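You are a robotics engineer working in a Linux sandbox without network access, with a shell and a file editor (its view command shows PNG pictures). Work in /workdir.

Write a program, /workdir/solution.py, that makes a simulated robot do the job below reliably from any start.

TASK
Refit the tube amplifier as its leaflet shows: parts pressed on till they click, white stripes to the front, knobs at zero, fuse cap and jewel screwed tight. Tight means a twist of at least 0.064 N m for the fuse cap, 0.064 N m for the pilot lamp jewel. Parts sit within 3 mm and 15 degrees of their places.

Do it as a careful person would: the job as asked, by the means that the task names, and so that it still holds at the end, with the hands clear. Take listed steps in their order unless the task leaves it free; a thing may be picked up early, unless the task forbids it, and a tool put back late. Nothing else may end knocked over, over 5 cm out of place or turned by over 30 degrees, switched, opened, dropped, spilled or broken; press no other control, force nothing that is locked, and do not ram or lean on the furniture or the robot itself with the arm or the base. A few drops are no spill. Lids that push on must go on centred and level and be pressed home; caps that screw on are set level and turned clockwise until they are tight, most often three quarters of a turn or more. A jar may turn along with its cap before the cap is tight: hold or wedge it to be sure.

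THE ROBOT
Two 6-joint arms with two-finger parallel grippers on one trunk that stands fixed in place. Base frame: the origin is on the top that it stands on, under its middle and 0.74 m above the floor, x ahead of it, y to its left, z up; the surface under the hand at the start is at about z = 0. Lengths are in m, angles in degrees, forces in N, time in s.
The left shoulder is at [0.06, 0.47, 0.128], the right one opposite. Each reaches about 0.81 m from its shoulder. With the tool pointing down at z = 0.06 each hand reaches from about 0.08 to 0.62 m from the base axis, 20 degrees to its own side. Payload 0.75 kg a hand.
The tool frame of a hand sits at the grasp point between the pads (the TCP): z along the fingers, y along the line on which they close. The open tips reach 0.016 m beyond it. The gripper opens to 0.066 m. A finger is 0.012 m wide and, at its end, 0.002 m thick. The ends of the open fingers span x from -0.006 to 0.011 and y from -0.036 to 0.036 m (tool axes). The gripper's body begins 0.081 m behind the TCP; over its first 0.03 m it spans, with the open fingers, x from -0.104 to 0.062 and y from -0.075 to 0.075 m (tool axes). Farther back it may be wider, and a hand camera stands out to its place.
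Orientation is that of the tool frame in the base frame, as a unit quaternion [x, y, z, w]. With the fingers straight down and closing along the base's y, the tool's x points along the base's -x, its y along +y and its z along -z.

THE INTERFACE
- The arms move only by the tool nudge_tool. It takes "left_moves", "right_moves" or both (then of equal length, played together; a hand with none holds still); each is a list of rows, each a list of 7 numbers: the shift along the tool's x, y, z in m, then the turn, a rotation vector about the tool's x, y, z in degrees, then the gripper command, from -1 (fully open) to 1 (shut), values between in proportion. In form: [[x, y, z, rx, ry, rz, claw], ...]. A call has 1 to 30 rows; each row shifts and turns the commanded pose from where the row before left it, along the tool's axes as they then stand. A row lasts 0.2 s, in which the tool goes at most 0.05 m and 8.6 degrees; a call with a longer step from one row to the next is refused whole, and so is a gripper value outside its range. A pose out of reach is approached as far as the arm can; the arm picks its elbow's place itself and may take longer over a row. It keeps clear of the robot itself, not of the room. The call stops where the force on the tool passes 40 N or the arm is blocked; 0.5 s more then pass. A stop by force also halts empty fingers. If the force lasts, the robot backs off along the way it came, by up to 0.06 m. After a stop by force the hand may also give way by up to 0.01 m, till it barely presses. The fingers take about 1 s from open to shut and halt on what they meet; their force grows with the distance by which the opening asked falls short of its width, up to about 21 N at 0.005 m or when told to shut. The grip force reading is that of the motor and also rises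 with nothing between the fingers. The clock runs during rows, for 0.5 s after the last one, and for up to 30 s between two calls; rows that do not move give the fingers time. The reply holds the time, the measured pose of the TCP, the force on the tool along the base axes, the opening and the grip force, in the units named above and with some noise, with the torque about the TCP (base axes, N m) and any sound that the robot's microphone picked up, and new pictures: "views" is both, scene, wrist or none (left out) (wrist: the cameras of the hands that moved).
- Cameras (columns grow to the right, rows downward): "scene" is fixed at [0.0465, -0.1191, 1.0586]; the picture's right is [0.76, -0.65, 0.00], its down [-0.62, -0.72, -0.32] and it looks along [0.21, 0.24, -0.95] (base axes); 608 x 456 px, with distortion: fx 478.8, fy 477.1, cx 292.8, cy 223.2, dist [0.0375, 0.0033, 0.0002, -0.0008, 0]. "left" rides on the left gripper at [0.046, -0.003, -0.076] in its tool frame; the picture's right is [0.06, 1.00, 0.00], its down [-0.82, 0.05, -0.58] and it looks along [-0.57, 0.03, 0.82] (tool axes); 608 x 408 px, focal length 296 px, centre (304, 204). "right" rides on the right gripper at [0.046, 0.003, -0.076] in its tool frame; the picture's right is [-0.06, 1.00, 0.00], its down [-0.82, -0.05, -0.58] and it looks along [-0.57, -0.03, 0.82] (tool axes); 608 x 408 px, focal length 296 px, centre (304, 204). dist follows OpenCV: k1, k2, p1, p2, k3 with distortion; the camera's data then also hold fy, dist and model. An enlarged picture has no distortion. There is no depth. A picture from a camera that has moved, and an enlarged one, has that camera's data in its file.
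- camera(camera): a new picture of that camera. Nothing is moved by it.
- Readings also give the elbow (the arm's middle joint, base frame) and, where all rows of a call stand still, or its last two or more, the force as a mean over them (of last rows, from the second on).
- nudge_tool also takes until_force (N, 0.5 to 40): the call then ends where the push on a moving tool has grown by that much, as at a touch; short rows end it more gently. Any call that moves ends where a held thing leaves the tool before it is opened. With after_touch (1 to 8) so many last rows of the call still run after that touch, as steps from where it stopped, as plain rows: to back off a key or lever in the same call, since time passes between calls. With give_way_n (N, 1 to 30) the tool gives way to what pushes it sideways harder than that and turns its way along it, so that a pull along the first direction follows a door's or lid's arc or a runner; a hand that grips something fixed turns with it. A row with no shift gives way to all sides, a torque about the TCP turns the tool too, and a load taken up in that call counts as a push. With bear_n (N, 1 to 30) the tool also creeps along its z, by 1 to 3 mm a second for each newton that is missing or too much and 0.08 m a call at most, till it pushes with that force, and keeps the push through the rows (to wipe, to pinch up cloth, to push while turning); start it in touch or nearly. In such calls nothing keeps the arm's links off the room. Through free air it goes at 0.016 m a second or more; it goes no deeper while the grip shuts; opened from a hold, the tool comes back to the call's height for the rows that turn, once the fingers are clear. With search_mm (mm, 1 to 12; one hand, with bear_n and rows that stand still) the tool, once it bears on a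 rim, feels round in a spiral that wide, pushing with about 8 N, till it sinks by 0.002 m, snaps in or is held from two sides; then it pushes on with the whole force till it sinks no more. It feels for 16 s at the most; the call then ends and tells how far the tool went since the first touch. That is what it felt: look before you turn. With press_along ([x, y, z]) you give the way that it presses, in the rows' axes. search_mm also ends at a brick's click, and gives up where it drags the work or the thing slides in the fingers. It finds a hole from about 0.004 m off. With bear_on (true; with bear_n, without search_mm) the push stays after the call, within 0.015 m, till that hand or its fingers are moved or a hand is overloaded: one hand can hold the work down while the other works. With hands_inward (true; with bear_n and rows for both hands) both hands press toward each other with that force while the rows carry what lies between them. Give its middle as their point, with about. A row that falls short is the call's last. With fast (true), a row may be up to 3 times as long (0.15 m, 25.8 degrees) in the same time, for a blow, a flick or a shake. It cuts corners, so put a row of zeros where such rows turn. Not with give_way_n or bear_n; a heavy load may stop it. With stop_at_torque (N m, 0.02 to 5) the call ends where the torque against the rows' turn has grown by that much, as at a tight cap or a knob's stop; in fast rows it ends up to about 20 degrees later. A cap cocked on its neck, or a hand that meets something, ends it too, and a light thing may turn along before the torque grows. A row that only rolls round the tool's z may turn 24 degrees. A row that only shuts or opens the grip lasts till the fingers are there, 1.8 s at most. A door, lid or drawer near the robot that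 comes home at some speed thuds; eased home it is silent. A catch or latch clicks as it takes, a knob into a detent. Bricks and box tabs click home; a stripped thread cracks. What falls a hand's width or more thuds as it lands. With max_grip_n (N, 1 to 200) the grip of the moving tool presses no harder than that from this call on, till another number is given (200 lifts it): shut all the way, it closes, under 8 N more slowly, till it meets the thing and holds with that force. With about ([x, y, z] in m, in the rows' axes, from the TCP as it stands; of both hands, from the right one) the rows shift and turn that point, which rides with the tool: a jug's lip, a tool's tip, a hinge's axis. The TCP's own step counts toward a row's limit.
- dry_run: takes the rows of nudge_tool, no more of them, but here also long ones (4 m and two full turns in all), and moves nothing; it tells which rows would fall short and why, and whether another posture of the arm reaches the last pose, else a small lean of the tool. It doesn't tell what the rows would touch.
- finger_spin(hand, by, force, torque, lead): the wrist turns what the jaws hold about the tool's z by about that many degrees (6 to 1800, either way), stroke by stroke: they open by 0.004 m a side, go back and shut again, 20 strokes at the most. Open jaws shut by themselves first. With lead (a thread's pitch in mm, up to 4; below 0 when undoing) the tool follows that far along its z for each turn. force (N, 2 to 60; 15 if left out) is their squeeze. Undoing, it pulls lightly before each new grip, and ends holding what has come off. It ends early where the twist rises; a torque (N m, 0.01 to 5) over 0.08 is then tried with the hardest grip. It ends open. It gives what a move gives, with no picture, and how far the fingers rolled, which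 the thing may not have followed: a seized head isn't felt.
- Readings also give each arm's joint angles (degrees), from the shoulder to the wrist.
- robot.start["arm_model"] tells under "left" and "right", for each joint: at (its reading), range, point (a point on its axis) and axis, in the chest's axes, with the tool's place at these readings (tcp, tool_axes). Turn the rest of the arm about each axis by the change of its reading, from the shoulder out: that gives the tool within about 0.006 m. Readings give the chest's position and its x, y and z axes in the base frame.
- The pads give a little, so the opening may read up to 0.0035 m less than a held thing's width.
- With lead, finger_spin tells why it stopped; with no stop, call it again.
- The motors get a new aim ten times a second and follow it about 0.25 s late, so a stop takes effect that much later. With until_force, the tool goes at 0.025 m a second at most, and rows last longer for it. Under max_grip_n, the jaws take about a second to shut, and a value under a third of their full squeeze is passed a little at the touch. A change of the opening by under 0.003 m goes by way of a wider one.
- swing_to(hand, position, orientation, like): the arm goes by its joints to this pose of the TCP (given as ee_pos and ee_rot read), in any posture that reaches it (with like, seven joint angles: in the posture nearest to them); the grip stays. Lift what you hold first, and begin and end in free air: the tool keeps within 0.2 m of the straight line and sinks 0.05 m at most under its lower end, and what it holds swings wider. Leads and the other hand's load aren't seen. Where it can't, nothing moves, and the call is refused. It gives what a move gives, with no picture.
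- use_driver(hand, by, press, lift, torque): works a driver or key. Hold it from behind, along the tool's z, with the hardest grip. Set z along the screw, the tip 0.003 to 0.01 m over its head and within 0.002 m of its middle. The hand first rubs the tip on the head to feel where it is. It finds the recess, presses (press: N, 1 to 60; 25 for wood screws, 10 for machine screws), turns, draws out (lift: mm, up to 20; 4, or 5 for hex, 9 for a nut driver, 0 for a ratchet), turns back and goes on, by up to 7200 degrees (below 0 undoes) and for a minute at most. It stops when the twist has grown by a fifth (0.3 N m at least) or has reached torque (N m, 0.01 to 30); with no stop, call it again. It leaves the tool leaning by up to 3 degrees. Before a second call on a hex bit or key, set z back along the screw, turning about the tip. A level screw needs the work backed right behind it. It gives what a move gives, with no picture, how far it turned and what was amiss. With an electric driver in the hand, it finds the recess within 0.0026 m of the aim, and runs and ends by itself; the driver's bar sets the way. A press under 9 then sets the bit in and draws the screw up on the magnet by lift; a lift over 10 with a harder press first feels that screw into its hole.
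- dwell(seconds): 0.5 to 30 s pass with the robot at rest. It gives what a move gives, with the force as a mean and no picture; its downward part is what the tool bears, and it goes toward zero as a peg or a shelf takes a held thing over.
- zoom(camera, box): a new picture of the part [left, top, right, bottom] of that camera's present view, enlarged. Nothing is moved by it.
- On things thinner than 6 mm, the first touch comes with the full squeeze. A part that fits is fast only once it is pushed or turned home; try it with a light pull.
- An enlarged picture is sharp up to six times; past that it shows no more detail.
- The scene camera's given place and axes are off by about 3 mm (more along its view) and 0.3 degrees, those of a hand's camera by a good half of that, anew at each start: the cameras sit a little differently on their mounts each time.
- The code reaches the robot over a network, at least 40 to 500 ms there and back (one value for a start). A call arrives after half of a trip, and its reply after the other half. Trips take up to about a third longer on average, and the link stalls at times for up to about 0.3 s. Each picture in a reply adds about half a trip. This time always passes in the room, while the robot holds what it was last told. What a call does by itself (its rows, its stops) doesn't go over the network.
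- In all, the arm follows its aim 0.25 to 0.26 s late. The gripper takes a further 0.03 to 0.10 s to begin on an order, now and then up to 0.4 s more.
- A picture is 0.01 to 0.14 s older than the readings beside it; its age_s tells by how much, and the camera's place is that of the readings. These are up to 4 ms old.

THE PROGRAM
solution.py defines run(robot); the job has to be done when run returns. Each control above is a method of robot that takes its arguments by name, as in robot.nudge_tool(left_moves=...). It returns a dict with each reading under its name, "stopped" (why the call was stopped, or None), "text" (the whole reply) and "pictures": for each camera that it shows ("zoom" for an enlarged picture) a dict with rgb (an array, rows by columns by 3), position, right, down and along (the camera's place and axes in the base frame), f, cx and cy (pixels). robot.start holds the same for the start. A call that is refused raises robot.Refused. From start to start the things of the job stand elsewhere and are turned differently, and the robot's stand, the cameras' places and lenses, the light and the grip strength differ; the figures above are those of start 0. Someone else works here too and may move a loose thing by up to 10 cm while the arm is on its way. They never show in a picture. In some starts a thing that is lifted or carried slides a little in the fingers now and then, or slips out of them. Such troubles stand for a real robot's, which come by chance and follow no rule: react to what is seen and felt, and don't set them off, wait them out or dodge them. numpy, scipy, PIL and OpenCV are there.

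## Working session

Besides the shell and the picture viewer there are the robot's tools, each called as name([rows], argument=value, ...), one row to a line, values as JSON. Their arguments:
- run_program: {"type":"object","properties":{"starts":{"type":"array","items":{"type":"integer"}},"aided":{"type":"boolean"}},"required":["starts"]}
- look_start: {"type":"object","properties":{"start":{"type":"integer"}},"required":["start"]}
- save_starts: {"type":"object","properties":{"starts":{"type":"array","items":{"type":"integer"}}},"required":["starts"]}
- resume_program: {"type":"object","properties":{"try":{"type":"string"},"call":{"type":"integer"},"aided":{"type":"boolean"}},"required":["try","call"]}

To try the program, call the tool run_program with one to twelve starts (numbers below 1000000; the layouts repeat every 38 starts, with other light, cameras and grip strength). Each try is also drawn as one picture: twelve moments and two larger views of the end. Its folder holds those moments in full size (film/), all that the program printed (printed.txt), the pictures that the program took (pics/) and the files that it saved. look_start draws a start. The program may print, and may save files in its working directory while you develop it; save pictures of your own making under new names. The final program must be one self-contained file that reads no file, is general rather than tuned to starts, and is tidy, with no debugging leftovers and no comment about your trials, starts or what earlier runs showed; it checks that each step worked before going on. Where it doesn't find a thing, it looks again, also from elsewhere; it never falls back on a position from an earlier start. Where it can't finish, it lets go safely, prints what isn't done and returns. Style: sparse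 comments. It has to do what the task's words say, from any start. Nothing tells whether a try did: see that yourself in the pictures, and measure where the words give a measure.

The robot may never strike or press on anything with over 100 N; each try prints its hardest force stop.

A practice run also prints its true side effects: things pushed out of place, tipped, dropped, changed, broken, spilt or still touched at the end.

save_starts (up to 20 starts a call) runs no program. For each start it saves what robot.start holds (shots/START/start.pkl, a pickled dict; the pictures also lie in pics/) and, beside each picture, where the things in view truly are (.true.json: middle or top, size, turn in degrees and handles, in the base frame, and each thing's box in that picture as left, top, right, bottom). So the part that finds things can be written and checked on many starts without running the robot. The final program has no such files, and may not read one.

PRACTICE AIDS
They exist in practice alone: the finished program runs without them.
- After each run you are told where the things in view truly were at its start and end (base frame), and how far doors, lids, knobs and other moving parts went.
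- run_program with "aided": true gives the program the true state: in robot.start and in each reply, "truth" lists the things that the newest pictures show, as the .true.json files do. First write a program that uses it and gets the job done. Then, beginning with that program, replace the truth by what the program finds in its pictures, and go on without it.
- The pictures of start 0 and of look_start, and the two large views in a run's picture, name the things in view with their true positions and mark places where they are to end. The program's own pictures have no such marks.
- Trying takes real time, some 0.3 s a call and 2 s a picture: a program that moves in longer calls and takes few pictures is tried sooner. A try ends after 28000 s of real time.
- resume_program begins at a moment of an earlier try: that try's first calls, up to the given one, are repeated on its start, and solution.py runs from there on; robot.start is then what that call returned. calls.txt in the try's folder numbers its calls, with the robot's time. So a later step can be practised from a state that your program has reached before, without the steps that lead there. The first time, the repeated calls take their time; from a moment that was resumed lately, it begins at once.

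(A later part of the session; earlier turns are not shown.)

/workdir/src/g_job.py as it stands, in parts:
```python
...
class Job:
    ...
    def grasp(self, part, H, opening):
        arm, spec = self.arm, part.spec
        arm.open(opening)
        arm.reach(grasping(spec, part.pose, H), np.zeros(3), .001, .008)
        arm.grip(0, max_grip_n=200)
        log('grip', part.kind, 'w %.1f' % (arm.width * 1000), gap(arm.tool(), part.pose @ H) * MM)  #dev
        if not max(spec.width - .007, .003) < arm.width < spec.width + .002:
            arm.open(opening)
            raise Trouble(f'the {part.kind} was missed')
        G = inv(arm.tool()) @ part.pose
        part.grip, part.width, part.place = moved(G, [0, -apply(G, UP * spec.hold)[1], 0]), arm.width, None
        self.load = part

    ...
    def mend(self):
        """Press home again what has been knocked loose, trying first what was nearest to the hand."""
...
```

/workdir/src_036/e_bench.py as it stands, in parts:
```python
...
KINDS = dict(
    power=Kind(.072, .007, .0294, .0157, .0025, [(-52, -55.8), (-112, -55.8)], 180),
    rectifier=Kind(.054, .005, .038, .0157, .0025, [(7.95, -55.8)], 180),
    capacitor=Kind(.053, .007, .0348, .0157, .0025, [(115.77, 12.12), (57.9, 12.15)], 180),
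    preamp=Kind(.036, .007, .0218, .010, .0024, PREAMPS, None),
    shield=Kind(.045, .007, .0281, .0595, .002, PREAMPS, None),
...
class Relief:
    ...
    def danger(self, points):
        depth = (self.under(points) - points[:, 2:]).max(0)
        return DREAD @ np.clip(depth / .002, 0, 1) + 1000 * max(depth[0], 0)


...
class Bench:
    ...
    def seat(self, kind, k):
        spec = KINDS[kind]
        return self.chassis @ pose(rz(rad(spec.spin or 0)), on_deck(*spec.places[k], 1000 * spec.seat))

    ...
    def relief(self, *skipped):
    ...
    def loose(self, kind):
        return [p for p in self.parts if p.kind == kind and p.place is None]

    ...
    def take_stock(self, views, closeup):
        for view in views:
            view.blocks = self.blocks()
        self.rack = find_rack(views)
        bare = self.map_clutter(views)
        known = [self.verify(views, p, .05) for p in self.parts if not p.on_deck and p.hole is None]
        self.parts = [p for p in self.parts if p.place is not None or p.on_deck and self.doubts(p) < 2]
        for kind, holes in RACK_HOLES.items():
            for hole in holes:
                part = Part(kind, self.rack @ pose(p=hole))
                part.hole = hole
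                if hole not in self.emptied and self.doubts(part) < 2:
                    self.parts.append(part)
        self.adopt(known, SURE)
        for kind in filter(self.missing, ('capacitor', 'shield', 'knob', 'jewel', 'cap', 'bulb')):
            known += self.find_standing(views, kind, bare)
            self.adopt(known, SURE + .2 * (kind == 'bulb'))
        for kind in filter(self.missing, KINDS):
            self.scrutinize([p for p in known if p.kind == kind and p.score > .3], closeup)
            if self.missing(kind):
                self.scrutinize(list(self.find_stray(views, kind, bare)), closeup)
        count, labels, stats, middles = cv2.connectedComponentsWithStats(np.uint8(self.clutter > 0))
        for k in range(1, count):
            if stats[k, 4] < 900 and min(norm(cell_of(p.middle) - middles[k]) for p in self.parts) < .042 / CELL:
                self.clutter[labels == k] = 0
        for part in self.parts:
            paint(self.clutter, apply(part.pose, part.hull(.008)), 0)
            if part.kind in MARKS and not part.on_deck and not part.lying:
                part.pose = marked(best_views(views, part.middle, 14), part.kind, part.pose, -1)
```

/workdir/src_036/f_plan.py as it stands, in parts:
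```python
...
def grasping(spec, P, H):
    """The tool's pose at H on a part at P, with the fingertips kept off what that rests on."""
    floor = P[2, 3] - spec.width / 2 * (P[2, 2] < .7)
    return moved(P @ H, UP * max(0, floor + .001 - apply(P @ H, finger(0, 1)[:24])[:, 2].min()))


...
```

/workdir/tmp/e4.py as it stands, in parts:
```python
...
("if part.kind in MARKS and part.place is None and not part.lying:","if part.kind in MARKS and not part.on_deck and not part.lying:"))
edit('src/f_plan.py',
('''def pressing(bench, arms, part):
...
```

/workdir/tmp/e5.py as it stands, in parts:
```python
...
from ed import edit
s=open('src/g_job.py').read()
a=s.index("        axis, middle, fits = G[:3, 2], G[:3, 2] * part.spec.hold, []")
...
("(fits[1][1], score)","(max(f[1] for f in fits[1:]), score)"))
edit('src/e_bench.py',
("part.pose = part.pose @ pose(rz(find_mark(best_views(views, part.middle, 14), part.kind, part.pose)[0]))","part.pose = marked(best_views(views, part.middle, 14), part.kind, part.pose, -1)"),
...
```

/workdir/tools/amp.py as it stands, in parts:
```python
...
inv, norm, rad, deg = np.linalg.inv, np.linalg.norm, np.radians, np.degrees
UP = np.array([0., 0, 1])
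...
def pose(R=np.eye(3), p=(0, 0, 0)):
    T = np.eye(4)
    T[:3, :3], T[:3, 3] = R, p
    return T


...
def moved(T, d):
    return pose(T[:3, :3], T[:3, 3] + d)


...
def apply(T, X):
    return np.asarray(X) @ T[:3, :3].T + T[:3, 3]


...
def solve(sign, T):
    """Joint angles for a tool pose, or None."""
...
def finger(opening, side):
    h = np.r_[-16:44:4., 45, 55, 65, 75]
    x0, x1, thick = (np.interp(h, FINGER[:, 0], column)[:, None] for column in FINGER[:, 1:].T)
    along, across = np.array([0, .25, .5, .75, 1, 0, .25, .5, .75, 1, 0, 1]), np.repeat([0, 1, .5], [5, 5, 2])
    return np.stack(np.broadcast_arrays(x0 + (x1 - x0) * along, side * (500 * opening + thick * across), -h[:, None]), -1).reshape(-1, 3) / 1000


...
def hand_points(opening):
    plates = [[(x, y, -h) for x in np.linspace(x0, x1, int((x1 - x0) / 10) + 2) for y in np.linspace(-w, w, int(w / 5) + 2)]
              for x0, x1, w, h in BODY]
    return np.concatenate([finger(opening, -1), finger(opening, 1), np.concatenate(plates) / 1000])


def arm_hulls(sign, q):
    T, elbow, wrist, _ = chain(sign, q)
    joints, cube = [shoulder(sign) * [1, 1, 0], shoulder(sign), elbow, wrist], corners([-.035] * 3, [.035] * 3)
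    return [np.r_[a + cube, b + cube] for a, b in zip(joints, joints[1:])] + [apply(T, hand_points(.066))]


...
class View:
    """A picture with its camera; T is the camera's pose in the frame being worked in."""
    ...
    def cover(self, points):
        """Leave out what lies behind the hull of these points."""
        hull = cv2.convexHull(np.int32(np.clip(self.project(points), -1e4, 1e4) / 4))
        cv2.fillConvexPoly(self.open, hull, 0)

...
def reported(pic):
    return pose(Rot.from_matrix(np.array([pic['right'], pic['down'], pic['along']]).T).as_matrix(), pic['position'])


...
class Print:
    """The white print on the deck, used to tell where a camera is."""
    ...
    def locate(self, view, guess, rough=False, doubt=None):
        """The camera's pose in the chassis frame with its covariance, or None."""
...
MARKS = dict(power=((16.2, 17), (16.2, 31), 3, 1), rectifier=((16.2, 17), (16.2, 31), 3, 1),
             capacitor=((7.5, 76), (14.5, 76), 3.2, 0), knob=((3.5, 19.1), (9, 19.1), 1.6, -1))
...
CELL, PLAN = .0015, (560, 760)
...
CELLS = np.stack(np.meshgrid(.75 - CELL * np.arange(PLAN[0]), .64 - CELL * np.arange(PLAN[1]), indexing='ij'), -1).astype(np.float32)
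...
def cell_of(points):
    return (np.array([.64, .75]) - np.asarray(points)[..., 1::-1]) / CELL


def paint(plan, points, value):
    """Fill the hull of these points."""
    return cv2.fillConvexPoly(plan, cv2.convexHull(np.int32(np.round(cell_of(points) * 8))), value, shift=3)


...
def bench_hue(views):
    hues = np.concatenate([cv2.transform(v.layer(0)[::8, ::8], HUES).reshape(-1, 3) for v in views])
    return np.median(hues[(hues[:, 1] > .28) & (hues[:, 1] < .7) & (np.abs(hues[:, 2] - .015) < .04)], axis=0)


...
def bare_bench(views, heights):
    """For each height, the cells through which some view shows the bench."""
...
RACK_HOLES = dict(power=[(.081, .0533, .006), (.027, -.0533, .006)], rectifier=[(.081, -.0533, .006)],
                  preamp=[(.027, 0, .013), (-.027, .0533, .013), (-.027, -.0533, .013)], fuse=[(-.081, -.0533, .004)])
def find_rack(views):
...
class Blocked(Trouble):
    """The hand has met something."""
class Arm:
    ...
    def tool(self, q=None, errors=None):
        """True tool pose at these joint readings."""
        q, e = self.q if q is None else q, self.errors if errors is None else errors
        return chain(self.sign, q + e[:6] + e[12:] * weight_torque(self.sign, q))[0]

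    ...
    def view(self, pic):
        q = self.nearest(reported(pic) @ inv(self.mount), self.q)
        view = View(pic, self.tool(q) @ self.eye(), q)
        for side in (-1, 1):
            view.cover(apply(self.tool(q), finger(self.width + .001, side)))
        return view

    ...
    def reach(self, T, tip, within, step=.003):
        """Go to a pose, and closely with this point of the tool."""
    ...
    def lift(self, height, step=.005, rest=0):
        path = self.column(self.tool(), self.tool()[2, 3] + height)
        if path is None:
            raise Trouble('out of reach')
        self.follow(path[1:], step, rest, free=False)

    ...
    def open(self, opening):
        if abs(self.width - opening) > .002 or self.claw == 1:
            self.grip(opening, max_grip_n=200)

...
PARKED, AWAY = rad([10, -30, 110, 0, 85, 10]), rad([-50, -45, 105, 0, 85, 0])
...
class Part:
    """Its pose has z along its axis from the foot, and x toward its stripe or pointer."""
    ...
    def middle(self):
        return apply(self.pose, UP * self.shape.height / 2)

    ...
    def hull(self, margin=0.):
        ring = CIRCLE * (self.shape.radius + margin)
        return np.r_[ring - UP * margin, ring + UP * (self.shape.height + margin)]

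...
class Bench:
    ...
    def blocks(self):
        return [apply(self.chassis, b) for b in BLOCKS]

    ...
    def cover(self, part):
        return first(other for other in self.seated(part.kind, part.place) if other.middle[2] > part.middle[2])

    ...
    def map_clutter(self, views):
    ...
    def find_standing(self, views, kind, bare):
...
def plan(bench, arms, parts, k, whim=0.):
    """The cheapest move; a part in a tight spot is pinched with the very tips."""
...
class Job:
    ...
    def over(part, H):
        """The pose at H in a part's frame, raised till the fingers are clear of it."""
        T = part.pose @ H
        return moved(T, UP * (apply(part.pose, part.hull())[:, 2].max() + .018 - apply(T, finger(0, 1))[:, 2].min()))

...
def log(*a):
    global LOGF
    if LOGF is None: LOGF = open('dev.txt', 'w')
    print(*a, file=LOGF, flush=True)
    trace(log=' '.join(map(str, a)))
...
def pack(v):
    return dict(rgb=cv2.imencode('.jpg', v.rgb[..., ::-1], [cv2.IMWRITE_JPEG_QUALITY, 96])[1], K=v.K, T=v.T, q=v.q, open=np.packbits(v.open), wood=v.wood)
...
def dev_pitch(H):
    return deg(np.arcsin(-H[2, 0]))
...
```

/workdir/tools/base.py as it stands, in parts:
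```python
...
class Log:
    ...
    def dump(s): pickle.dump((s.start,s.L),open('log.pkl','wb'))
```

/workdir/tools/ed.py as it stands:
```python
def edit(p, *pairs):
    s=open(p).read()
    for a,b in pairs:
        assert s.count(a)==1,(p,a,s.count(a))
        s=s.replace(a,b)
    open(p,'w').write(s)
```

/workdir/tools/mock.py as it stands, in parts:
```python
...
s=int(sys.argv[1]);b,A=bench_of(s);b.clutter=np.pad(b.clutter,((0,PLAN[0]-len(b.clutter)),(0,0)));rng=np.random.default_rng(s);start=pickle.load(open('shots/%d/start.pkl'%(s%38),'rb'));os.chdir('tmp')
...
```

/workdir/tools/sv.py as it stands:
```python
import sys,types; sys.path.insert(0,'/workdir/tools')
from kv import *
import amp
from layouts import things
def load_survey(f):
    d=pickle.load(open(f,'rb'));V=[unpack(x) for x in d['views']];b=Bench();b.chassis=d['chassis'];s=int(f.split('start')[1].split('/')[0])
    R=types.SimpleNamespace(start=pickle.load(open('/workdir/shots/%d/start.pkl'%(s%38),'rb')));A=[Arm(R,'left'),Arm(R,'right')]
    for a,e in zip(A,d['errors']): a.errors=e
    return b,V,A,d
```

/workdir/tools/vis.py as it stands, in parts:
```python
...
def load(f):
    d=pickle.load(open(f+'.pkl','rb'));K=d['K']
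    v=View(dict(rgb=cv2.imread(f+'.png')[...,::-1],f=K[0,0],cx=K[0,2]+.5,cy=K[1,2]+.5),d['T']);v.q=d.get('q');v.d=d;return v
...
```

run_program(starts=[243,239])

```text
start 243: the program ran to its end; ended at 461 s after 218 calls; force stops 0; side effects: none; picture: runs/037_start243/film.png
truly, at the start (base frame, m): cartridge fuse middle [0.295, 0.277, 0.02], turned 90.0 degrees; power tube middle [0.457, 0.383, 0.057], turned -70.0 degrees; power tube middle [0.403, 0.277, 0.057], turned -125.0 degrees; rectifier tube middle [0.457, 0.277, 0.052], turned -40.0 degrees; filter capacitor middle [0.2, 0.337, 0.038], turned -40.0 degrees; filter capacitor middle [0.137, 0.345, 0.038], turned -157.0 degrees; preamp tube middle [0.403, 0.33, 0.042], turned -90.0 degrees; tube shield middle [0.489, -0.135, 0.032], turned -67.0 degrees; preamp tube middle [0.349, 0.383, 0.042], turned -50.0 degrees; tube shield middle [0.485, 0.179, 0.032], turned -162.0 degrees; preamp tube middle [0.349, 0.277, 0.042], turned -10.0 degrees; tube shield middle [0.518, -0.063, 0.032], turned -58.0 degrees; amplifier knob middle [0.137, -0.058, 0.01], turned -145.0 degrees; amplifier knob middle [0.239, -0.114, 0.01], turned -75.0 degrees; amplifier knob middle [0.29, -0.117, 0.01], turned -92.0 degrees; amplifier knob middle [0.211, -0.186, 0.01], turned -119.0 degrees
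truly, at the end (base frame, m): power tube middle [0.457, 0.383, 0.057], turned -70.0 degrees; power tube middle [0.403, 0.277, 0.057], turned -125.0 degrees; rectifier tube middle [0.457, 0.277, 0.052], turned -40.0 degrees; filter capacitor middle [0.2, 0.337, 0.038], turned -40.0 degrees; filter capacitor middle [0.137, 0.345, 0.038], turned -157.0 degrees; preamp tube middle [0.403, 0.33, 0.042], turned -90.0 degrees; tube shield middle [0.489, -0.135, 0.032], turned -67.0 degrees; preamp tube middle [0.349, 0.383, 0.042], turned -50.0 degrees; tube shield middle [0.485, 0.179, 0.032], turned -162.0 degrees; preamp tube middle [0.349, 0.277, 0.042], turned -10.0 degrees; tube shield middle [0.518, -0.063, 0.032], turned -58.0 degrees; amplifier knob middle [0.137, -0.058, 0.01], turned -145.0 degrees; amplifier knob middle [0.239, -0.114, 0.01], turned -75.0 degrees; amplifier knob middle [0.29, -0.117, 0.01], turned -92.0 degrees; amplifier knob middle [0.211, -0.186, 0.01], turned -119.0 degrees; amplifier knob middle [0.425, -0.15, 0.01], turned -94.0 degrees

start 239: the program ran to its end; ended at 1935 s after 1176 calls; force stops 0; side effects: none; picture: runs/037_start239/film.png
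truly, at the start (base frame, m): cartridge fuse middle [0.307, 0.235, 0.02], turned 88.0 degrees; power tube middle [0.472, 0.335, 0.057], turned -72.0 degrees; power tube middle [0.415, 0.231, 0.057], turned -127.0 degrees; rectifier tube middle [0.468, 0.229, 0.052], turned -42.0 degrees; filter capacitor middle [0.177, 0.311, 0.038], turned -105.0 degrees; filter capacitor middle [0.333, 0.419, 0.038], turned -46.0 degrees; preamp tube middle [0.416, 0.284, 0.042], turned -92.0 degrees; tube shield middle [0.151, -0.186, 0.032], turned -177.0 degrees; preamp tube middle [0.365, 0.339, 0.042], turned -52.0 degrees; tube shield middle [0.486, 0.056, 0.032], turned -76.0 degrees; preamp tube middle [0.361, 0.233, 0.042], turned -12.0 degrees; tube shield middle [0.209, -0.138, 0.032], turned -146.0 degrees; amplifier knob middle [0.171, -0.053, 0.01], turned -124.0 degrees; amplifier knob middle [0.203, -0.212, 0.01], turned -43.0 degrees; amplifier knob middle [0.219, -0.057, 0.01], turned -2.0 degrees; amplifier knob middle [0.264, -0.239, 0.01], turned -138.0 degrees
truly, at the end (base frame, m): power tube middle [0.397, 0.067, 0.108], turned -88.0 degrees; power tube middle [0.397, 0.127, 0.108], turned -89.0 degrees; rectifier tube middle [0.397, 0.007, 0.103], turned -90.0 degrees; filter capacitor middle [0.329, -0.043, 0.095], turned -89.0 degrees; filter capacitor middle [0.329, -0.101, 0.095], turned -90.0 degrees; tube shield middle [0.331, 0.127, 0.089], turned -154.0 degrees; tube shield middle [0.331, 0.017, 0.089], turned -63.0 degrees; tube shield middle [0.331, 0.072, 0.089], turned -151.0 degrees; amplifier knob middle [0.275, 0.14, 0.068], turned -90.0 degrees; amplifier knob middle [0.275, 0.058, 0.068], turned -90.0 degrees; amplifier knob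 middle [0.275, -0.024, 0.068], turned -91.0 degrees; amplifier knob middle [0.275, 0.017, 0.068], turned -94.0 degrees; amplifier knob middle [0.275, 0.099, 0.068], turned -90.0 degrees; fuse cap middle [0.273, -0.11, 0.081], turned 152.0 degrees; pilot lamp jewel middle [0.273, -0.068, 0.074], turned -41.0 degrees; service case middle [0.321, -0.46, 0.017], turned -90.0 degrees
```

```bash
cd /workdir; python tools/sum.py -a -w330 runs/037_start243; python tools/sum.py -w330 runs/037_start239; ls runs/037_start243; cut -c1-200 runs/037_start243/dev.txt | grep -v "^stroke" | tail -42
```

```text
# 037_start243 t 454 plain 0 | 
    ?bul.65>.82 SURVEY[][]
   bulb0 l c0.2 p0: ex.82 7.1 P0:-0.4!
   jewel0 r c5.4 p0: ex.63 roll0+25 2.1 tight1099/17.1
# 037_start239 t 1928 plain 19 | 
    ?bul.44>.47 SURVEY[][bulb]
   power0 l c0.0 p0: ex.54 [0° 0.6 3.3 .57] 4.9 P10:-0.3!
   bulb0 l c24.2 p-32 lying: ex.65 <something is in the way> ?bul.45>.46 SURVEY[][bulb]
   bulb0 l c22.5 p-32 lying: ex.65 <something is in the way> ?bul.46>.47 SURVEY[][bulb]
   bulb0 l c24.7 p-32 lying: ex.65 <something is in the way> ?bul.45>.48 SURVEY[][bulb]
   fuse0 l c6.8 p-16: ex.69 1.4 [-7° -3.7 -1.4 .64] 0.9 0.9 0.6 0.9 0.9 0.7 0.4 1.4 -0.0 8.6 s-0.5
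   jewel0 r c13.8 p0: ex.58 roll1+6 2.2 tight1114/1.6
   cap0 r c6.4 p0: ex.50 roll-9+22 2.9 tight1086/1.8
calls.txt
dev.txt
film
film.png
k001_survey.pkl
k002_bench.pkl
k002_scrut_bulb.pkl
k003_ex_bulb.pkl
k004_held_bulb.pkl
k005_held_bulb.pkl
k006_ex_jewel.pkl
k007_held_jewel.pkl
k008_held_jewel.pkl
pics
printed.txt
solution.py
trace.pkl
scrutiny bulb [174.27 108.99] was 0.65  now 0.82  [ 1.3 -0.1]
SURVEY missing [] scores [0.74 0.69 0.77 0.72 0.64 0.7  0.7  0.69 0.68 0.66 0.72 0.61 0.82] lying [] cpu 45
===== bulb 0 left cost 0.2 pitch 0 [0.18 0.11 0.  ]   t 213
examine bulb [ 0.   -1.09 -0.08  0.22] score 0.82
grip bulb w 11.2 [ 0.12  0.46  0.24 -0.58 -0.14 -1.35]
pnp [ 0.19 -0.5   0.31]
refit [ 0.06  0.14 -0.   -0.23 -0.59 -0.32] wide 0.74 score 0.74
pnp [ 0.09 -0.7   0.1 ]
refit [ 0.03  0.18  0.    0.1  -0.01 -0.13] wide 0.74 score 0.74
hover [-0.07  0.03 -0.15 -0.04 -0.08 -0.41]
plunge 0 aim [0. 0.] at [-0.88  1.22] depth 7.1
  !! t260  heard: snap
press 0 -0.4 ['snap']
rest [-0.04 -0.14 -0.11 -0.51  1.12 -0.38]
done bulb loosened 0 t 265 cpu 47
===== jewel 0 right cost 5.4 pitch 0 [ 0.43 -0.19  0.  ]   t 265
examine jewel [ 0.   -0.18 -1.76  0.69] score 0.63
grip jewel w 22.0 [ 0.09  0.   -0.34  0.27  0.48 -0.56]
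roll range 0 25
pnp [ 0.2  -0.16 -0.03]
refit [ 0.1  -0.13 -0.   -0.03  0.28 -1.14] wide 0.52 score 0.57
pnp [ 0.54 -0.41  0.02]
refit [-0.03 -0.23  0.   -0.02  0.04 -0.08] wide 0.55 score 0.55
hover [ 0.15  0.17  0.01 -0.21  0.6  -1.17]
hover [-0.24 -0.13 -0.08  1.23 -0.38 -0.1 ]
hover [-0.48  0.38 -0.16 -0.71 -0.6  -0.33]
plunge 0 aim [0. 0.] at [-0.56 -0.28] depth 2.1
lean 0 roll 0 half 25
  !! t441 stopped in row 5 (right hand): the torque grew by the amount asked; th 
  !! t449 stopped in row 15 (right hand): the torque grew by the amount asked; t 
tighten 17.1 False after 1099 -0.11
rest [-0.28 -0.82  7.84  3.28  0.32  0.53]
done jewel loosened 0 t 454 cpu 49
END t 454 cpu 49
```

```bash
cd /workdir; cut -c1-200 runs/037_start239/dev.txt | grep -n "" | sed -n '/===== bulb/,/===== fuse/p' | head -60; ls runs/037_start239 | grep -n "bulb\|trouble" | tr '\n' ' '; cat tools/tr.py
```

```text
179:===== bulb 0 left cost 24.2 pitch -32 [0.27 0.27 0.01]  lying t 755
180:examine bulb [ 0.17  1.33  0.1  -1.19] score 0.65
181:TROUBLE something is in the way
182:scrutiny bulb [264.68 268.43] was 0.45  now 0.46 lying [-0.83 -0.26]
183:SURVEY missing [] scores [0.75 0.69 0.68 0.68 0.65 0.63 0.59 0.46] lying ['bulb'] cpu 93
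184:===== bulb 0 left cost 22.5 pitch -32 [0.27 0.27 0.01]  lying t 864
185:examine bulb [-0.14  1.56  0.23 -1.46] score 0.65
186:TROUBLE something is in the way
187:scrutiny bulb [264.49 269.25] was 0.46  now 0.47 lying [-0.64 -0.97]
188:SURVEY missing [] scores [0.75 0.69 0.67 0.67 0.66 0.64 0.6  0.47] lying ['bulb'] cpu 108
189:===== bulb 0 left cost 24.7 pitch -32 [0.27 0.27 0.01]  lying t 978
190:examine bulb [-0.01  1.48 -0.1  -1.18] score 0.65
191:TROUBLE something is in the way
192:scrutiny bulb [264.1  269.28] was 0.45  now 0.48 lying [-0.15 -1.25]
193:SURVEY missing [] scores [0.75 0.69 0.68 0.67 0.66 0.64 0.59 0.48] lying ['bulb'] cpu 122
194:===== bulb 0 left cost 28.6 pitch -40 [0.27 0.27 0.01]  lying t 1091
195:examine bulb [-0.28  1.16  0.17 -1.14] score 0.64
196:grip bulb w 10.7 [-0.05 -0.75  1.53  1.32  5.48  4.85]
197:pnp [ 0.35  0.03 -0.39]
198:refit [-0.74  0.34  0.   -2.34  0.73 -1.06] wide 0.69 score 0.69
199:pnp [ 0.01  0.38 -0.53]
200:refit [-0.17 -0.08  0.   -0.04  0.03 -0.02] wide 0.69 score 0.68
201:hover [ 0.14 -0.1  -0.01  0.17  0.4  -1.58]
202:plunge 0 aim [0. 0.] at [-0.26 -0.37] depth 5.5
203:press 0 0.9 []
204:  !! t1135  heard: snap
205:press 5 -0.3 ['snap']
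206:rest [-0.13 -0.5  -0.23 -0.31 -1.01 -0.24]
207:done bulb loosened 0 t 1139 cpu 126
208:===== fuse 0 left cost 6.8 pitch -16 [0.31 0.24 0.  ]   t 1139
7:k002_scrut_bulb.pkl 44:k039_ex_bulb.pkl 45:k040_trouble.pkl 48:k042_scrut_bulb.pkl 49:k043_ex_bulb.pkl 50:k044_trouble.pkl 53:k046_scrut_bulb.pkl 54:k047_ex_bulb.pkl 55:k048_trouble.pkl 58:k050_scrut_bulb.pkl 59:k051_ex_bulb.pkl 60:k052_held_bulb.pkl 61:k053_held_bulb.pkl import sys; sys.path.insert(0,'/workdir/tools')
from amp import *
def trace_of(d):
    f=open(d+'/trace.pkl','rb');out=[]
    while True:
        try: out.append(pickle.load(f))
        except EOFError: return out
if __name__=='__main__':
    T=trace_of(sys.argv[1]);a,b=float(sys.argv[2]),float(sys.argv[3]);t=0
    for e in T:
        t=e.get('t',t)
        if not a<=t<=b: continue
        if 'log' in e: print('     #',e['log'][:110])
        elif 'goal' in e: print('       miss',deg(last['q']-e['goal']),e['free'])
        else: last=e;print('%.1f'%t,e['side'][0],len(e['aims']),'p',e['tool'][:3,3]*1000,'q6 %.1f w %.1f'%(deg(e['q'][5]),e['width']*1000),'F',e['force'],'tz',e['torque'][2])
```

```bash
cd /workdir; python tools/tr.py runs/037_start239 756 790 | cut -c1-150 | head -40; python tools/tr.py runs/037_start239 1095 1118 | cut -c1-150 | head -40; python tools/kv.py 3 0.7 runs/037_start239/k039_ex_bulb.pkl runs/037_start239/k040_trouble.pkl runs/037_start239/k002_scrut_bulb.pkl
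```

```text
759.7 l 12 p [256.43 268.27 166.55] q6 41.3 w 18.1 F [ 1.4 -1.7  1. ] tz -0.02
       miss [-0.1  -0.02 -0.06  0.29 -0.06 -0.16] True
762.2 l 9 p [255.48 269.44  46.13] q6 41.9 w 18.1 F [ 0.6 -0.1  1.7] tz 0.01
       miss [ 0.09 -0.08  0.09 -0.05  0.14  0.42] True
763.2 l 1 p [255.2  269.84  45.38] q6 41.9 w 23.9 F [0.4 0.3 0.6] tz -0.03
     # examine bulb [ 0.17  1.33  0.1  -1.19] score 0.65
768.3 l 21 p [243.4  270.56  85.91] q6 137.9 w 23.9 F [ 0.  -2.7 -0.9] tz 0.07
       miss [ 0.06 -0.25  0.07 -0.02  0.24 -0.07] True
770.0 l 5 p [243.65 271.51  44.48] q6 152.7 w 23.9 F [-0.8  0.   1.6] tz 0.11
       miss [-0.02  0.16  0.02  0.24  0.29  0.32] True
771.2 l 3 p [243.33 270.44  37.07] q6 155.0 w 23.9 F [-1.  -0.8  0.9] tz 0.01
       miss [-0.01 -0.09 -0.12  0.43  0.1  -0.3 ] True
772.8 l 5 p [242.78 269.5   17.45] q6 163.2 w 24.4 F [-7.8  2.2 14.8] tz 0.25
       miss [ 0.47 -0.12  0.08  0.02  0.68  0.11] True
     # TROUBLE something is in the way
774.0 l 2 p [242.86 269.58  17.51] q6 163.2 w 24.4 F [-0.3  2.6  7.4] tz -0.01
780.0 l 26 p [310.29 431.5  275.58] q6 9.8 w 23.9 F [-0.4 -0.1 -2. ] tz 0.04
       miss [-0.11  0.52  0.06  0.13 -0.34 -0.16] True
782.6 l 10 p [135.36 397.93 254.64] q6 17.7 w 23.9 F [ 1.  -0.2  0.3] tz -0.03
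       miss [-2.72 -0.3  -0.16  0.54  0.34 -2.78] True
784.9 l 7 p [221.37 391.85 252.3 ] q6 0.9 w 23.9 F [-1.7 -0.7 -1.3] tz 0.0
       miss [1.08 0.02 0.17 0.1  0.28 1.18] True
786.9 l 6 p [314.78 394.64 251.19] q6 -8.6 w 23.9 F [-1.5  0.1 -1.3] tz 0.0
       miss [-0.17  0.04  0.36  0.17 -0.45 -0.17] True
789.0 l 6 p [405.91 394.14 252.65] q6 -12.8 w 23.9 F [-2.8 -0.3 -2. ] tz 0.03
       miss [-0.09  0.42 -0.38  0.2   0.1  -0.19] True
1098.6 l 23 p [253.7  269.77  62.54] q6 42.3 w 23.9 F [ 0.2 -0.3  0.9] tz -0.02
       miss [ 0.28  0.16  0.64 -0.04 -0.38  0.45] True
1100.0 l 4 p [255.54 268.02  45.06] q6 41.9 w 23.9 F [-0.5  0.   1.5] tz -0.03
       miss [0.22 0.19 0.02 0.03 0.   0.07] True
     # examine bulb [-0.28  1.16  0.17 -1.14] score 0.64
1105.0 l 20 p [243.85 269.27  86.79] q6 124.4 w 23.9 F [ 0.4 -2.7 -1.2] tz 0.04
       miss [ 0.29  0.   -0.5   0.82  0.73 -0.44] True
1106.6 l 5 p [244.22 269.68  45.51] q6 139.7 w 23.9 F [-0.2 -0.9  0.2] tz 0.05
       miss [ 0.04 -0.04  0.24 -0.54 -0.16  0.4 ] True
1107.8 l 3 p [244.19 269.98  37.52] q6 142.5 w 23.9 F [-0.5 -0.9  1.2] tz 0.07
       miss [ 0.   -0.05  0.08 -0.03 -0.09  0.07] True
1109.5 l 5 p [245.01 268.69  17.85] q6 150.5 w 24.4 F [-5.3  1.8 12.8] tz 0.11
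       miss [-0.09 -0.28 -0.17  0.13  0.04 -0.66] True
1110.7 l 3 p [244.88 268.67  17.72] q6 150.7 w 24.4 F [-0.4  0.9 10.6] tz -0.14
       miss [ 0.16  0.17  0.03 -0.69  0.2  -0.4 ] True
1111.7 l 2 p [245.11 269.12  17.93] q6 151.6 w 23.5 F [ 1.9 -1.7 10.8] tz -0.15
       miss [ 0.02  0.04 -0.04 -0.32  0.19  0.46] True
1112.7 l 1 p [245.73 275.23  17.87] q6 151.9 w 10.7 F [-6.2  6.2 20.1] tz 0.03
     # grip bulb w 10.7 [-0.05 -0.75  1.53  1.32  5.48  4.85]
1114.0 l 3 p [245.13 276.82  23.89] q6 149.0 w 10.7 F [ 0.   0.4 -1.9] tz -0.03
       miss [-0.12  0.24 -0.12  0.84 -0.2   0.32] False
```

View /workdir/tmp/a.png

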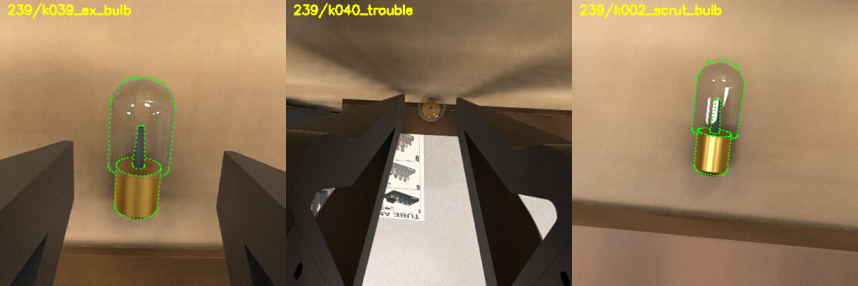

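```bash
cd /workdir; python - <<'E'
import sys; sys.path.insert(0,'tools')
from ed import edit
edit('src/f_plan.py', ("""    floor = P[2, 3] - spec.width / 2 * (P[2, 2] < .7)
    return moved(P @ H, UP * max(0, floor + .001 - apply(P @ H, finger(0, 1)[:24])[:, 2].min()))
""","""    lowest = P[2, 3] + (min(spec.width / 6, .002) - spec.width / 2 if P[2, 2] < .7 else .001)
    return moved(P @ H, UP * max(0, lowest - apply(P @ H, finger(0, 1)[:24])[:, 2].min()))
"""))
edit('src/g_job.py', ("""        arm, spec = self.arm, part.spec
        arm.open(opening)
        arm.reach(grasping(spec, part.pose, H), np.zeros(3), .001, .008)
""","""        arm, spec, T = self.arm, part.spec, grasping(part.spec, part.pose, H)
        arm.open(opening)
        with suppress(Blocked):
            arm.reach(T, np.zeros(3), .001, .008)
        if norm((arm.tool() - T)[:3, 3]) > .005:
            raise Blocked('something is in the way')
        if part.lying and arm.force[2] > 8:  # the fingertips are on the bench
            log('NOTE tips down', arm.force)  #dev
            arm.lift(.004)
            arm.reach(moved(T, UP * .0015), np.zeros(3), .001)
"""))
E
cat tools/kv.py | head -20
cat > tmp/r243.py <<'E'
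import sys,json,glob; sys.path.insert(0,'/workdir/tools')
from sv import *
b,V,A,d=load_survey('runs/037_start243/k001_survey.pkl')
D='runs/036_start243/pics/'
def pic(n):
    j=json.load(open(D+n+'.json')); j['rgb']=cv2.imread(D+n+'.png')[...,::-1].copy(); return j
for a,m in zip(A,d['mounts']): a.mount=m
cams=[]
for a in A:
    vs=[]
    for f in sorted(glob.glob(D+'*_%s.png'%a.side)):
        n=f.split('/')[-1][:-4]
        if 557<=int(n[:3])<=605:
            p=pic(n); a.q=solve(a.sign,reported(p)@inv(a.mount)); a.width=.035; vs.append(a.view(p))
    cams.append(vs)
pr=Print(); t=[View(pic('%d_zoom'%k),reported(pic('%d_zoom'%k))) for k in range(608,621)]
found=pr.locate(t[0],inv(b.chassis)@t[0].T,False,[.006,.004]); mend=b.chassis@found[0]@inv(t[0].T)
for v in t:
    v.T=mend@v.T
    for a in A:
        for h in arm_hulls(a.sign,AWAY): v.cover(h)
cams.append(t)
for vs in cams:
    w=bench_hue(vs)
    for v in vs: v.wood=w
views=sum(cams,[])
pickle.dump(dict(chassis=b.chassis,views=[amp.pack(v) for v in views],errors=d['errors'],mounts=d['mounts'],emptied=[],parts=[]),open('runs/036_start243/k001_survey.pkl','wb'))
for v in views: v.blocks=b.blocks()
b.rack=find_rack(views); b.map_clutter(views)
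j,i=np.rint(cell_of([.515,-.235])).astype(int)
np.set_printoptions(linewidth=250)
print(np.int32(b.clutter[i-34:i+35:3,j-34:j+50:3]*1000))
n,l,st,m=cv2.connectedComponentsWithStats(np.uint8(b.clutter>0)); print(st[l[i,j]],CELLS[int(m[l[i,j]][1]),int(m[l[i,j]][0])])
for p in b.find_standing(views,'jewel',bare_bench(views,[0])[0]): print(p.pose[:3,3],p.score)
E
sh tools/mk.sh; python tmp/r243.py
```

```text
import sys,glob; sys.path.insert(0,'/workdir/tools')
from amp import *
def unpack(x):
    K=x['K'];v=View(dict(rgb=cv2.imdecode(x['rgb'],1)[...,::-1],f=K[0,0],cx=K[0,2]+.5,cy=K[1,2]+.5),x['T'],x['q'])
    v.open=np.unpackbits(x['open'])[:v.open.size].reshape(v.open.shape);v.wood=x.get('wood');return v
def kload(f):
    d=pickle.load(open(f,'rb'));return unpack(d),d
def over(v,shape,Ps,cols=((0,255,0),(255,0,255)),gain=None):
    im=v.rgb.astype(np.float32);im=np.uint8(np.clip(im*(gain or 230/np.percentile(im,99)),0,255))[...,::-1].copy()
    for P,c in zip(Ps,cols):
        o=Outline(v,shape,P,.0005,0)
        for u,w in zip(o.U,o.weight):
            if w>0: cv2.circle(im,(int(round(u[0])),int(round(u[1]))),1,c,-1)
    return im
def sheet(ims,cols,out,sc=1.,crop=None):
    if crop: ims=[i[crop[1]:crop[3],crop[0]:crop[2]] for i in ims]
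    ims=[cv2.resize(i,None,fx=sc,fy=sc,interpolation=cv2.INTER_AREA) for i in ims];h=max(i.shape[0] for i in ims);w=max(i.shape[1] for i in ims)
    S=np.zeros((-(-len(ims)//cols)*h,cols*w,3),np.uint8)
    for k,i in enumerate(ims): S[k//cols*h:k//cols*h+i.shape[0],k%cols*w:k%cols*w+i.shape[1]]=i
    cv2.imwrite(out,S)
[[  0   0   4   4   4   4   4   4   4   4   4   4   4   3   3   3   3   3   3   3   3   3   3   3   3   3   3   3]
 [  0   0   0   0   0   0   0   0   0   0   0   0   0   0   0   0   0   0   0   0   0   0   0   0   0   0   0   0]
 [  0   0   0   0   0   0   0   0   0   0   0   0   0   0   0   0   0   0   0   0   0   0   0   0   0   0   0   0]
 [  0   0   0   0   0   0   0   0   0   0   0   0   0   0   0   0   0   0   0   0   0   0   0   0   0   0   0   0]
 [  0   0   0   0   0   0   0   0   0   0   0   0   0   0   0   0   0   0   0   0   0   0   0   0   0   0   0   0]
 [  0   0   0   0   0   0   0   0   0   0   0   0   0   0   0   0   0   0   0   0   0   0   0   0   0   0   0   0]
 [  0   0   0   0   0   0   0   0   0   0   0   0   0   0   0   0   0   0   0   0   0   0   0   0   0   0   0   0]
 [  0   0   0   0   0   0   0   0   0   0   0   0   0   0   0   0   0   0   0   0   0   0   0   0   0   0   0   0]
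 [  0   0   0   0   0   0   0   0   0   0   0   0   0   0   0   0   0   0   0   0   0   0   0   0   0   0   0   0]
 [  0   0   0   0   0   0   0   0   0   0   0   0  30  30  30  30   0   0   0   0   0   0   0   0   0   0   0   0]
 [  0   0   0   0   0   0   0   0   0   0   0  45  45  45  45  45  30   0   0   0   0   0   0   0   0   0   0   0]
 [  0   0   0   0   0   0   0   0   0   0   0  45  45  45  45  45  45   0   0   0   0   0   0   0   0   0   0   0]
 [  0   0   0   0   0   0   0   0   0   0   0  45  45  45  45  45  45   0   0   0   0   0   0   0   0   0   0   0]
 [  0   0   0   0   0   0   0   0   0   0   0  45  45  45  45  45  45   0   0   0   0   0   0   0   0   0   0   0]
 [  0   0   0   0   0   0   0   0   0   0   0   0   0   0  45  45  45   0   0   0   0   0   0   0   0   0   0   0]
 [  0   0   0   0   0   0   0   0   0   0   0   0   0   0  45  45  45   0   0   0   0   0   0   0   0   0   0   0]
 [  0   0   0   0   0   0   0   0   0   0   0   0   0   0   0   0   0 105 105 105 105 105  60   0   0   0   0   0]
 [  0   0   0   0   0   0   0   0   0   0   0   0   0   0   0   0   0 105 105 105 105 105 105   0   0   0   0   0]
 [  0   0   0   0   0   0   0   0   0   0   0   0   0   0   0   0   0 120 120 120 120 120 120   0   0   0   0   0]
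 [  0   0   0   0   0   0   0   0   0   0   0   0   0   0   0   0   0 120 125 125 125 125 120   0   0   0   0   0]
 [  0   0   0   0   0   0   0   0   0   0   0   0   0   0   0   0   0 120 125 125 125 125 120   0   0   0   0   0]
 [  0   0   0   0   0   0   0   0   0   0   0   0   0   0   0   0   0 120 125 125 125 125   0   0   0   0   0   0]
 [  0   0   0   0   0   0   0   0   0   0   0   0   0   0   0   0   0   0   0   0   0   0   0   0   0   0   0   0]]
[581 149  19  20 298] [ 0.51 -0.25]
[ 0.51 -0.24  0.  ] 0.6556699616213736
[ 0.5  -0.33  0.  ] 0.28609678694575547
[ 0.47 -0.32  0.  ] 0.14117929090924486
```

```bash
cd /workdir; cat > tmp/stat.py <<'E'
import sys,json,glob; sys.path.insert(0,'/workdir/tools')
from sv import *
cv2.setNumThreads(1)
fs=sorted(glob.glob('runs/03[357]_*/k*_survey.pkl'))[int(sys.argv[1])::2]
out=[]
for f in fs:
    n=int(f.split('/k')[1][:3]); g=[x for x in sorted(glob.glob(f[:f.rindex('/')]+'/k*_bench.pkl')) if int(x.split('/k')[1][:3])>=n]
    if not g: continue
    b,V,A,d=load_survey(f); ch,rack,cl,Ps,E=pickle.load(open(g[0],'rb')); b.rack=rack
    for v in V: v.blocks=b.blocks()
    b.map_clutter(V); out.append((f,b.chassis,rack,b.clutter.astype(np.float16),Ps))
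pickle.dump(out,open('tmp/stat%s.pkl'%sys.argv[1],'wb'))
E
time (timeout 500 python tmp/stat.py 0 & timeout 500 python tmp/stat.py 1; wait)
cat > tmp/stat2.py <<'E'
import sys; sys.path.insert(0,'/workdir/tools')
from amp import *
rows=[]
for f,ch,rack,cl,Ps in sum((pickle.load(open('tmp/stat%d.pkl'%k,'rb')) for k in (0,1)),[]):
    cl=cl.astype(np.float32); parts=[Part(d['kind'],d['pose']) for d in Ps]
    n,l,st,m=cv2.connectedComponentsWithStats(np.uint8(cl>0))
    rest=cl.copy()
    for p in parts: paint(rest,apply(p.pose,p.hull(.008)),0)
    for k in range(1,n):
        p=min(parts,key=lambda p:norm(cell_of(p.middle)-m[k])); dist=norm(cell_of(p.middle)-m[k])*CELL
        if st[k,4]<900 and dist<.042 and (rest[l==k]>0).any():
            top=apply(p.pose,p.hull())[:,2].max()
            rows.append((round(1000*(rest[l==k].max()-top)),p.kind,'L'*p.lying,round(dist*1000),int((rest[l==k]>0).sum()),f[5:22],np.round(p.middle[:2],2).tolist()))
print(len(rows), np.percentile([r[0] for r in rows],[10,50,75,90,95]), 'dist',np.percentile([r[3] for r in rows],[10,50,75,90,95]))
for r in sorted(rows,key=lambda r:-r[0])[:32]: print(*r)
print()
for r in sorted(rows,key=lambda r:-r[3])[:14]: print(*r)
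E
python tmp/stat2.py
```

```text
36 [-13.   2.   2.   2.   2.] dist [ 2.    3.    5.   10.   13.25]
2 cap  2 3 033_start211/k001 [0.42, -0.27]
2 cap  3 3 033_start220/k001 [0.43, -0.27]
2 cap  3 12 033_start221/k026 [0.3, -0.28]
2 cap  6 78 033_start221/k063 [0.3, -0.28]
2 cap  3 3 035_start230/k001 [0.29, -0.26]
2 cap  2 1 035_start231/k001 [0.28, -0.26]
2 cap  3 4 035_start248/k001 [0.39, -0.21]
2 cap  5 30 035_start264/k001 [0.49, -0.25]
2 cap  5 29 035_start264/k071 [0.49, -0.25]
2 cap  2 3 037_start239/k001 [0.38, -0.26]
2 cap  3 17 037_start239/k045 [0.38, -0.26]
2 cap  3 3 033_start221/k001 [0.3, -0.28]
2 cap  6 56 033_start221/k053 [0.3, -0.28]
2 cap  3 6 033_start222/k001 [0.39, -0.23]
2 cap  3 16 035_start224/k001 [0.47, -0.33]
2 cap  4 1 035_start228/k001 [0.4, -0.21]
2 cap  3 2 035_start228/k023 [0.4, -0.21]
2 cap  2 1 035_start230/k050 [0.29, -0.26]
2 cap  2 5 035_start232/k001 [0.29, -0.26]
2 cap  4 17 035_start247/k001 [0.4, -0.23]
2 cap  3 3 035_start263/k001 [0.38, -0.22]
2 cap  2 1 035_start264/k034 [0.49, -0.25]
2 cap  4 5 035_start265/k001 [0.39, -0.25]
0 jewel  9 26 035_start264/k071 [0.42, -0.23]
0 jewel  11 1 037_start243/k001 [0.43, -0.19]
0 jewel  12 15 033_start212/k001 [0.45, -0.17]
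-1 capacitor  17 96 035_start264/k001 [0.49, 0.44]
-1 capacitor  26 157 035_start228/k001 [0.4, 0.49]
-4 knob  5 1 033_start214/k097 [0.21, -0.3]
-4 knob  4 1 035_start247/k071 [0.28, -0.23]
-12 bulb  3 1 035_start228/k001 [0.53, 0.46]
-13 cap  3 1 033_start218/k001 [0.31, -0.25]

-1 capacitor  26 157 035_start228/k001 [0.4, 0.49]
-1 capacitor  17 96 035_start264/k001 [0.49, 0.44]
0 jewel  12 15 033_start212/k001 [0.45, -0.17]
0 jewel  11 1 037_start243/k001 [0.43, -0.19]
0 jewel  9 26 035_start264/k071 [0.42, -0.23]
2 cap  6 78 033_start221/k063 [0.3, -0.28]
2 cap  6 56 033_start221/k053 [0.3, -0.28]
2 cap  5 30 035_start264/k001 [0.49, -0.25]
2 cap  5 29 035_start264/k071 [0.49, -0.25]
-4 knob  5 1 033_start214/k097 [0.21, -0.3]
2 cap  4 1 035_start228/k001 [0.4, -0.21]
2 cap  4 17 035_start247/k001 [0.4, -0.23]
-4 knob  4 1 035_start247/k071 [0.28, -0.23]
2 cap  4 5 035_start265/k001 [0.39, -0.25]
real	3m51.320s
user	6m35.931s
sys	0m45.235s
```

```bash
cd /workdir; python - <<'E'
import sys; sys.path.insert(0,'tools')
from ed import edit
edit('src/e_bench.py', ("""        count, labels, stats, middles = cv2.connectedComponentsWithStats(np.uint8(self.clutter > 0))
        for k in range(1, count):
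            if stats[k, 4] < 900 and min(norm(cell_of(p.middle) - middles[k]) for p in self.parts) < .042 / CELL:
                self.clutter[labels == k] = 0
        for part in self.parts:
            paint(self.clutter, apply(part.pose, part.hull(.008)), 0)
            if part.kind in MARKS""", """        count, labels, stats, middles = cv2.connectedComponentsWithStats(np.uint8(self.clutter > 0))
        for part in self.parts:
            hull = apply(part.pose, part.hull(.008))
            paint(self.clutter, hull, 0)
            for k in range(1, count):
                own = stats[k, 4] < 900 and norm(cell_of(part.middle) - middles[k]) < .028 / CELL
                if own and self.clutter[labels == k].max() < hull[:, 2].max():
                    self.clutter[labels == k] = 0
            if part.kind in MARKS"""))
E
sh tools/mk.sh
cat > tmp/p243.py <<'E'
import sys; sys.path.insert(0,'/workdir/tools')
from sv import *
b,V,A,d=load_survey('runs/036_start243/k001_survey.pkl')
for kind,spec in KINDS.items():
    if kind not in ('jewel','cap','knob'):
        for k in range(len(spec.places)):
            p=Part(kind,b.seat(kind,k));p.place=k;b.parts.append(p)
b.emptied=[h for v in RACK_HOLES.values() for h in v]
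b.take_stock(V,lambda pts:None)
print([(p.kind,np.round(p.pose[:2,3],3).tolist()) for p in b.parts if p.place is None])
pickle.dump((b.chassis,b.rack,b.clutter,[p.__dict__|dict(shape=None,spec=None) for p in b.parts],d['errors']),open('tmp/b243.pkl','wb'))
j,i=np.rint(cell_of([.485,-.265])).astype(int); print(b.clutter[i,j])
for whim in (0,2,4):
    m=plan(b,A,b.loose('jewel'),0,whim); T=m.part.pose@m.hold
    print(m.arm.side,m.cost,dev_pitch(m.hold),m.place,T[:3,2],T[:3,1],m.opening)
    X=apply(T,hand_points(round(m.opening,3)));X=X[X[:,2]<.09]; print(' nearest to tube axis',norm(X[:,:2]-CELLS[i,j],axis=1).min())
    Tover=Job.over(m.part,m.hold);print(' danger over',b.relief(m.part).danger(apply(Tover,hand_points(round(m.opening,3)))))
E
python tmp/p243.py
```

```text
[('knob', [0.294, -0.113]), ('knob', [0.242, -0.11]), ('knob', [0.139, -0.056]), ('knob', [0.429, -0.145]), ('knob', [0.215, -0.182]), ('jewel', [0.506, -0.243]), ('cap', [0.32, -0.169])]
0.12
right 18.64543131282897 16.000000000000004 None [-0.06 -0.27 -0.96] [ 0.98 -0.21  0.  ] 0.0356
 nearest to tube axis 0.014897992137562401
 danger over 1.7
right 19.81801959894611 16.000000000000004 None [-0.06 -0.27 -0.96] [ 0.98 -0.21  0.  ] 0.0356
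 nearest to tube axis 0.014897992137562401
 danger over 1.7
right 24.05243064839049 16.000000000000004 None [-0.06 -0.27 -0.96] [ 0.98 -0.21  0.  ] 0.0356
 nearest to tube axis 0.014897992137562401
 danger over 1.7
```

```bash
cd /workdir; python - <<'E'
import sys; sys.path.insert(0,'tools')
from ed import edit
edit('src/g_job.py', ("""        with suppress(Blocked):
            arm.reach(T, np.zeros(3), .001, .008)
        if norm((arm.tool() - T)[:3, 3]) > .005:
            raise Blocked('something is in the way')
""","""        try:
            arm.reach(T, np.zeros(3), .001, .008)
        except Blocked:
            if not part.lying or norm((arm.tool() - T)[:3, 3]) > .005:
                raise
"""))
E
sh tools/mk.sh; (timeout 400 python tools/mock.py 114 | tail -2) & (timeout 400 python tools/mock.py 114 x | tail -1); wait; python tools/final.py; python -c "
import importlib.util as u;s=u.spec_from_file_location('s','solution.py');m=u.module_from_spec(s);s.loader.exec_module(m);print(m.run)"; grep -n "def grasp(" -A22 solution.py; cp solution.py final_038.py; rm -rf src_038; cp -r src src_038; df -h /workdir | tail -1
```

```text
sim 1238 calls 547 pics 77 cpu 45
sim 1583 calls 689 pics 95 cpu 76
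details never reads {'heights', 'eye', 'shape', 'P'}
2092 lines; longest 152 | dev words: ['keep', 'log']
<function run at 0x7fb25d7cccc0>
1692:    def grasp(self, part, H, opening):
1693-        arm, spec, T = self.arm, part.spec, grasping(part.spec, part.pose, H)
1694-        arm.open(opening)
1695-        try:
1696-            arm.reach(T, np.zeros(3), .001, .008)
1697-        except Blocked:
1698-            if not part.lying or norm((arm.tool() - T)[:3, 3]) > .005:
1699-                raise
1700-        if part.lying and arm.force[2] > 8:  # the fingertips are on the bench
1701-            arm.lift(.004)
1702-            arm.reach(moved(T, UP * .0015), np.zeros(3), .001)
1703-        arm.grip(0, max_grip_n=200)
1704-        if not max(spec.width - .007, .003) < arm.width < spec.width + .002:
1705-            arm.open(opening)
1706-            raise Trouble(f'the {part.kind} was missed')
1707-        G = inv(arm.tool()) @ part.pose
1708-        part.grip, part.width, part.place = moved(G, [0, -apply(G, UP * spec.hold)[1], 0]), arm.width, None
1709-        self.load = part
1710-
1711-    def holding(self):
1712-        return self.load is not None and self.arm.width > .6 * self.load.width
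1713-
1714-    def held_view(self):
/dev/vda        252G   13G   69G  16% /
```

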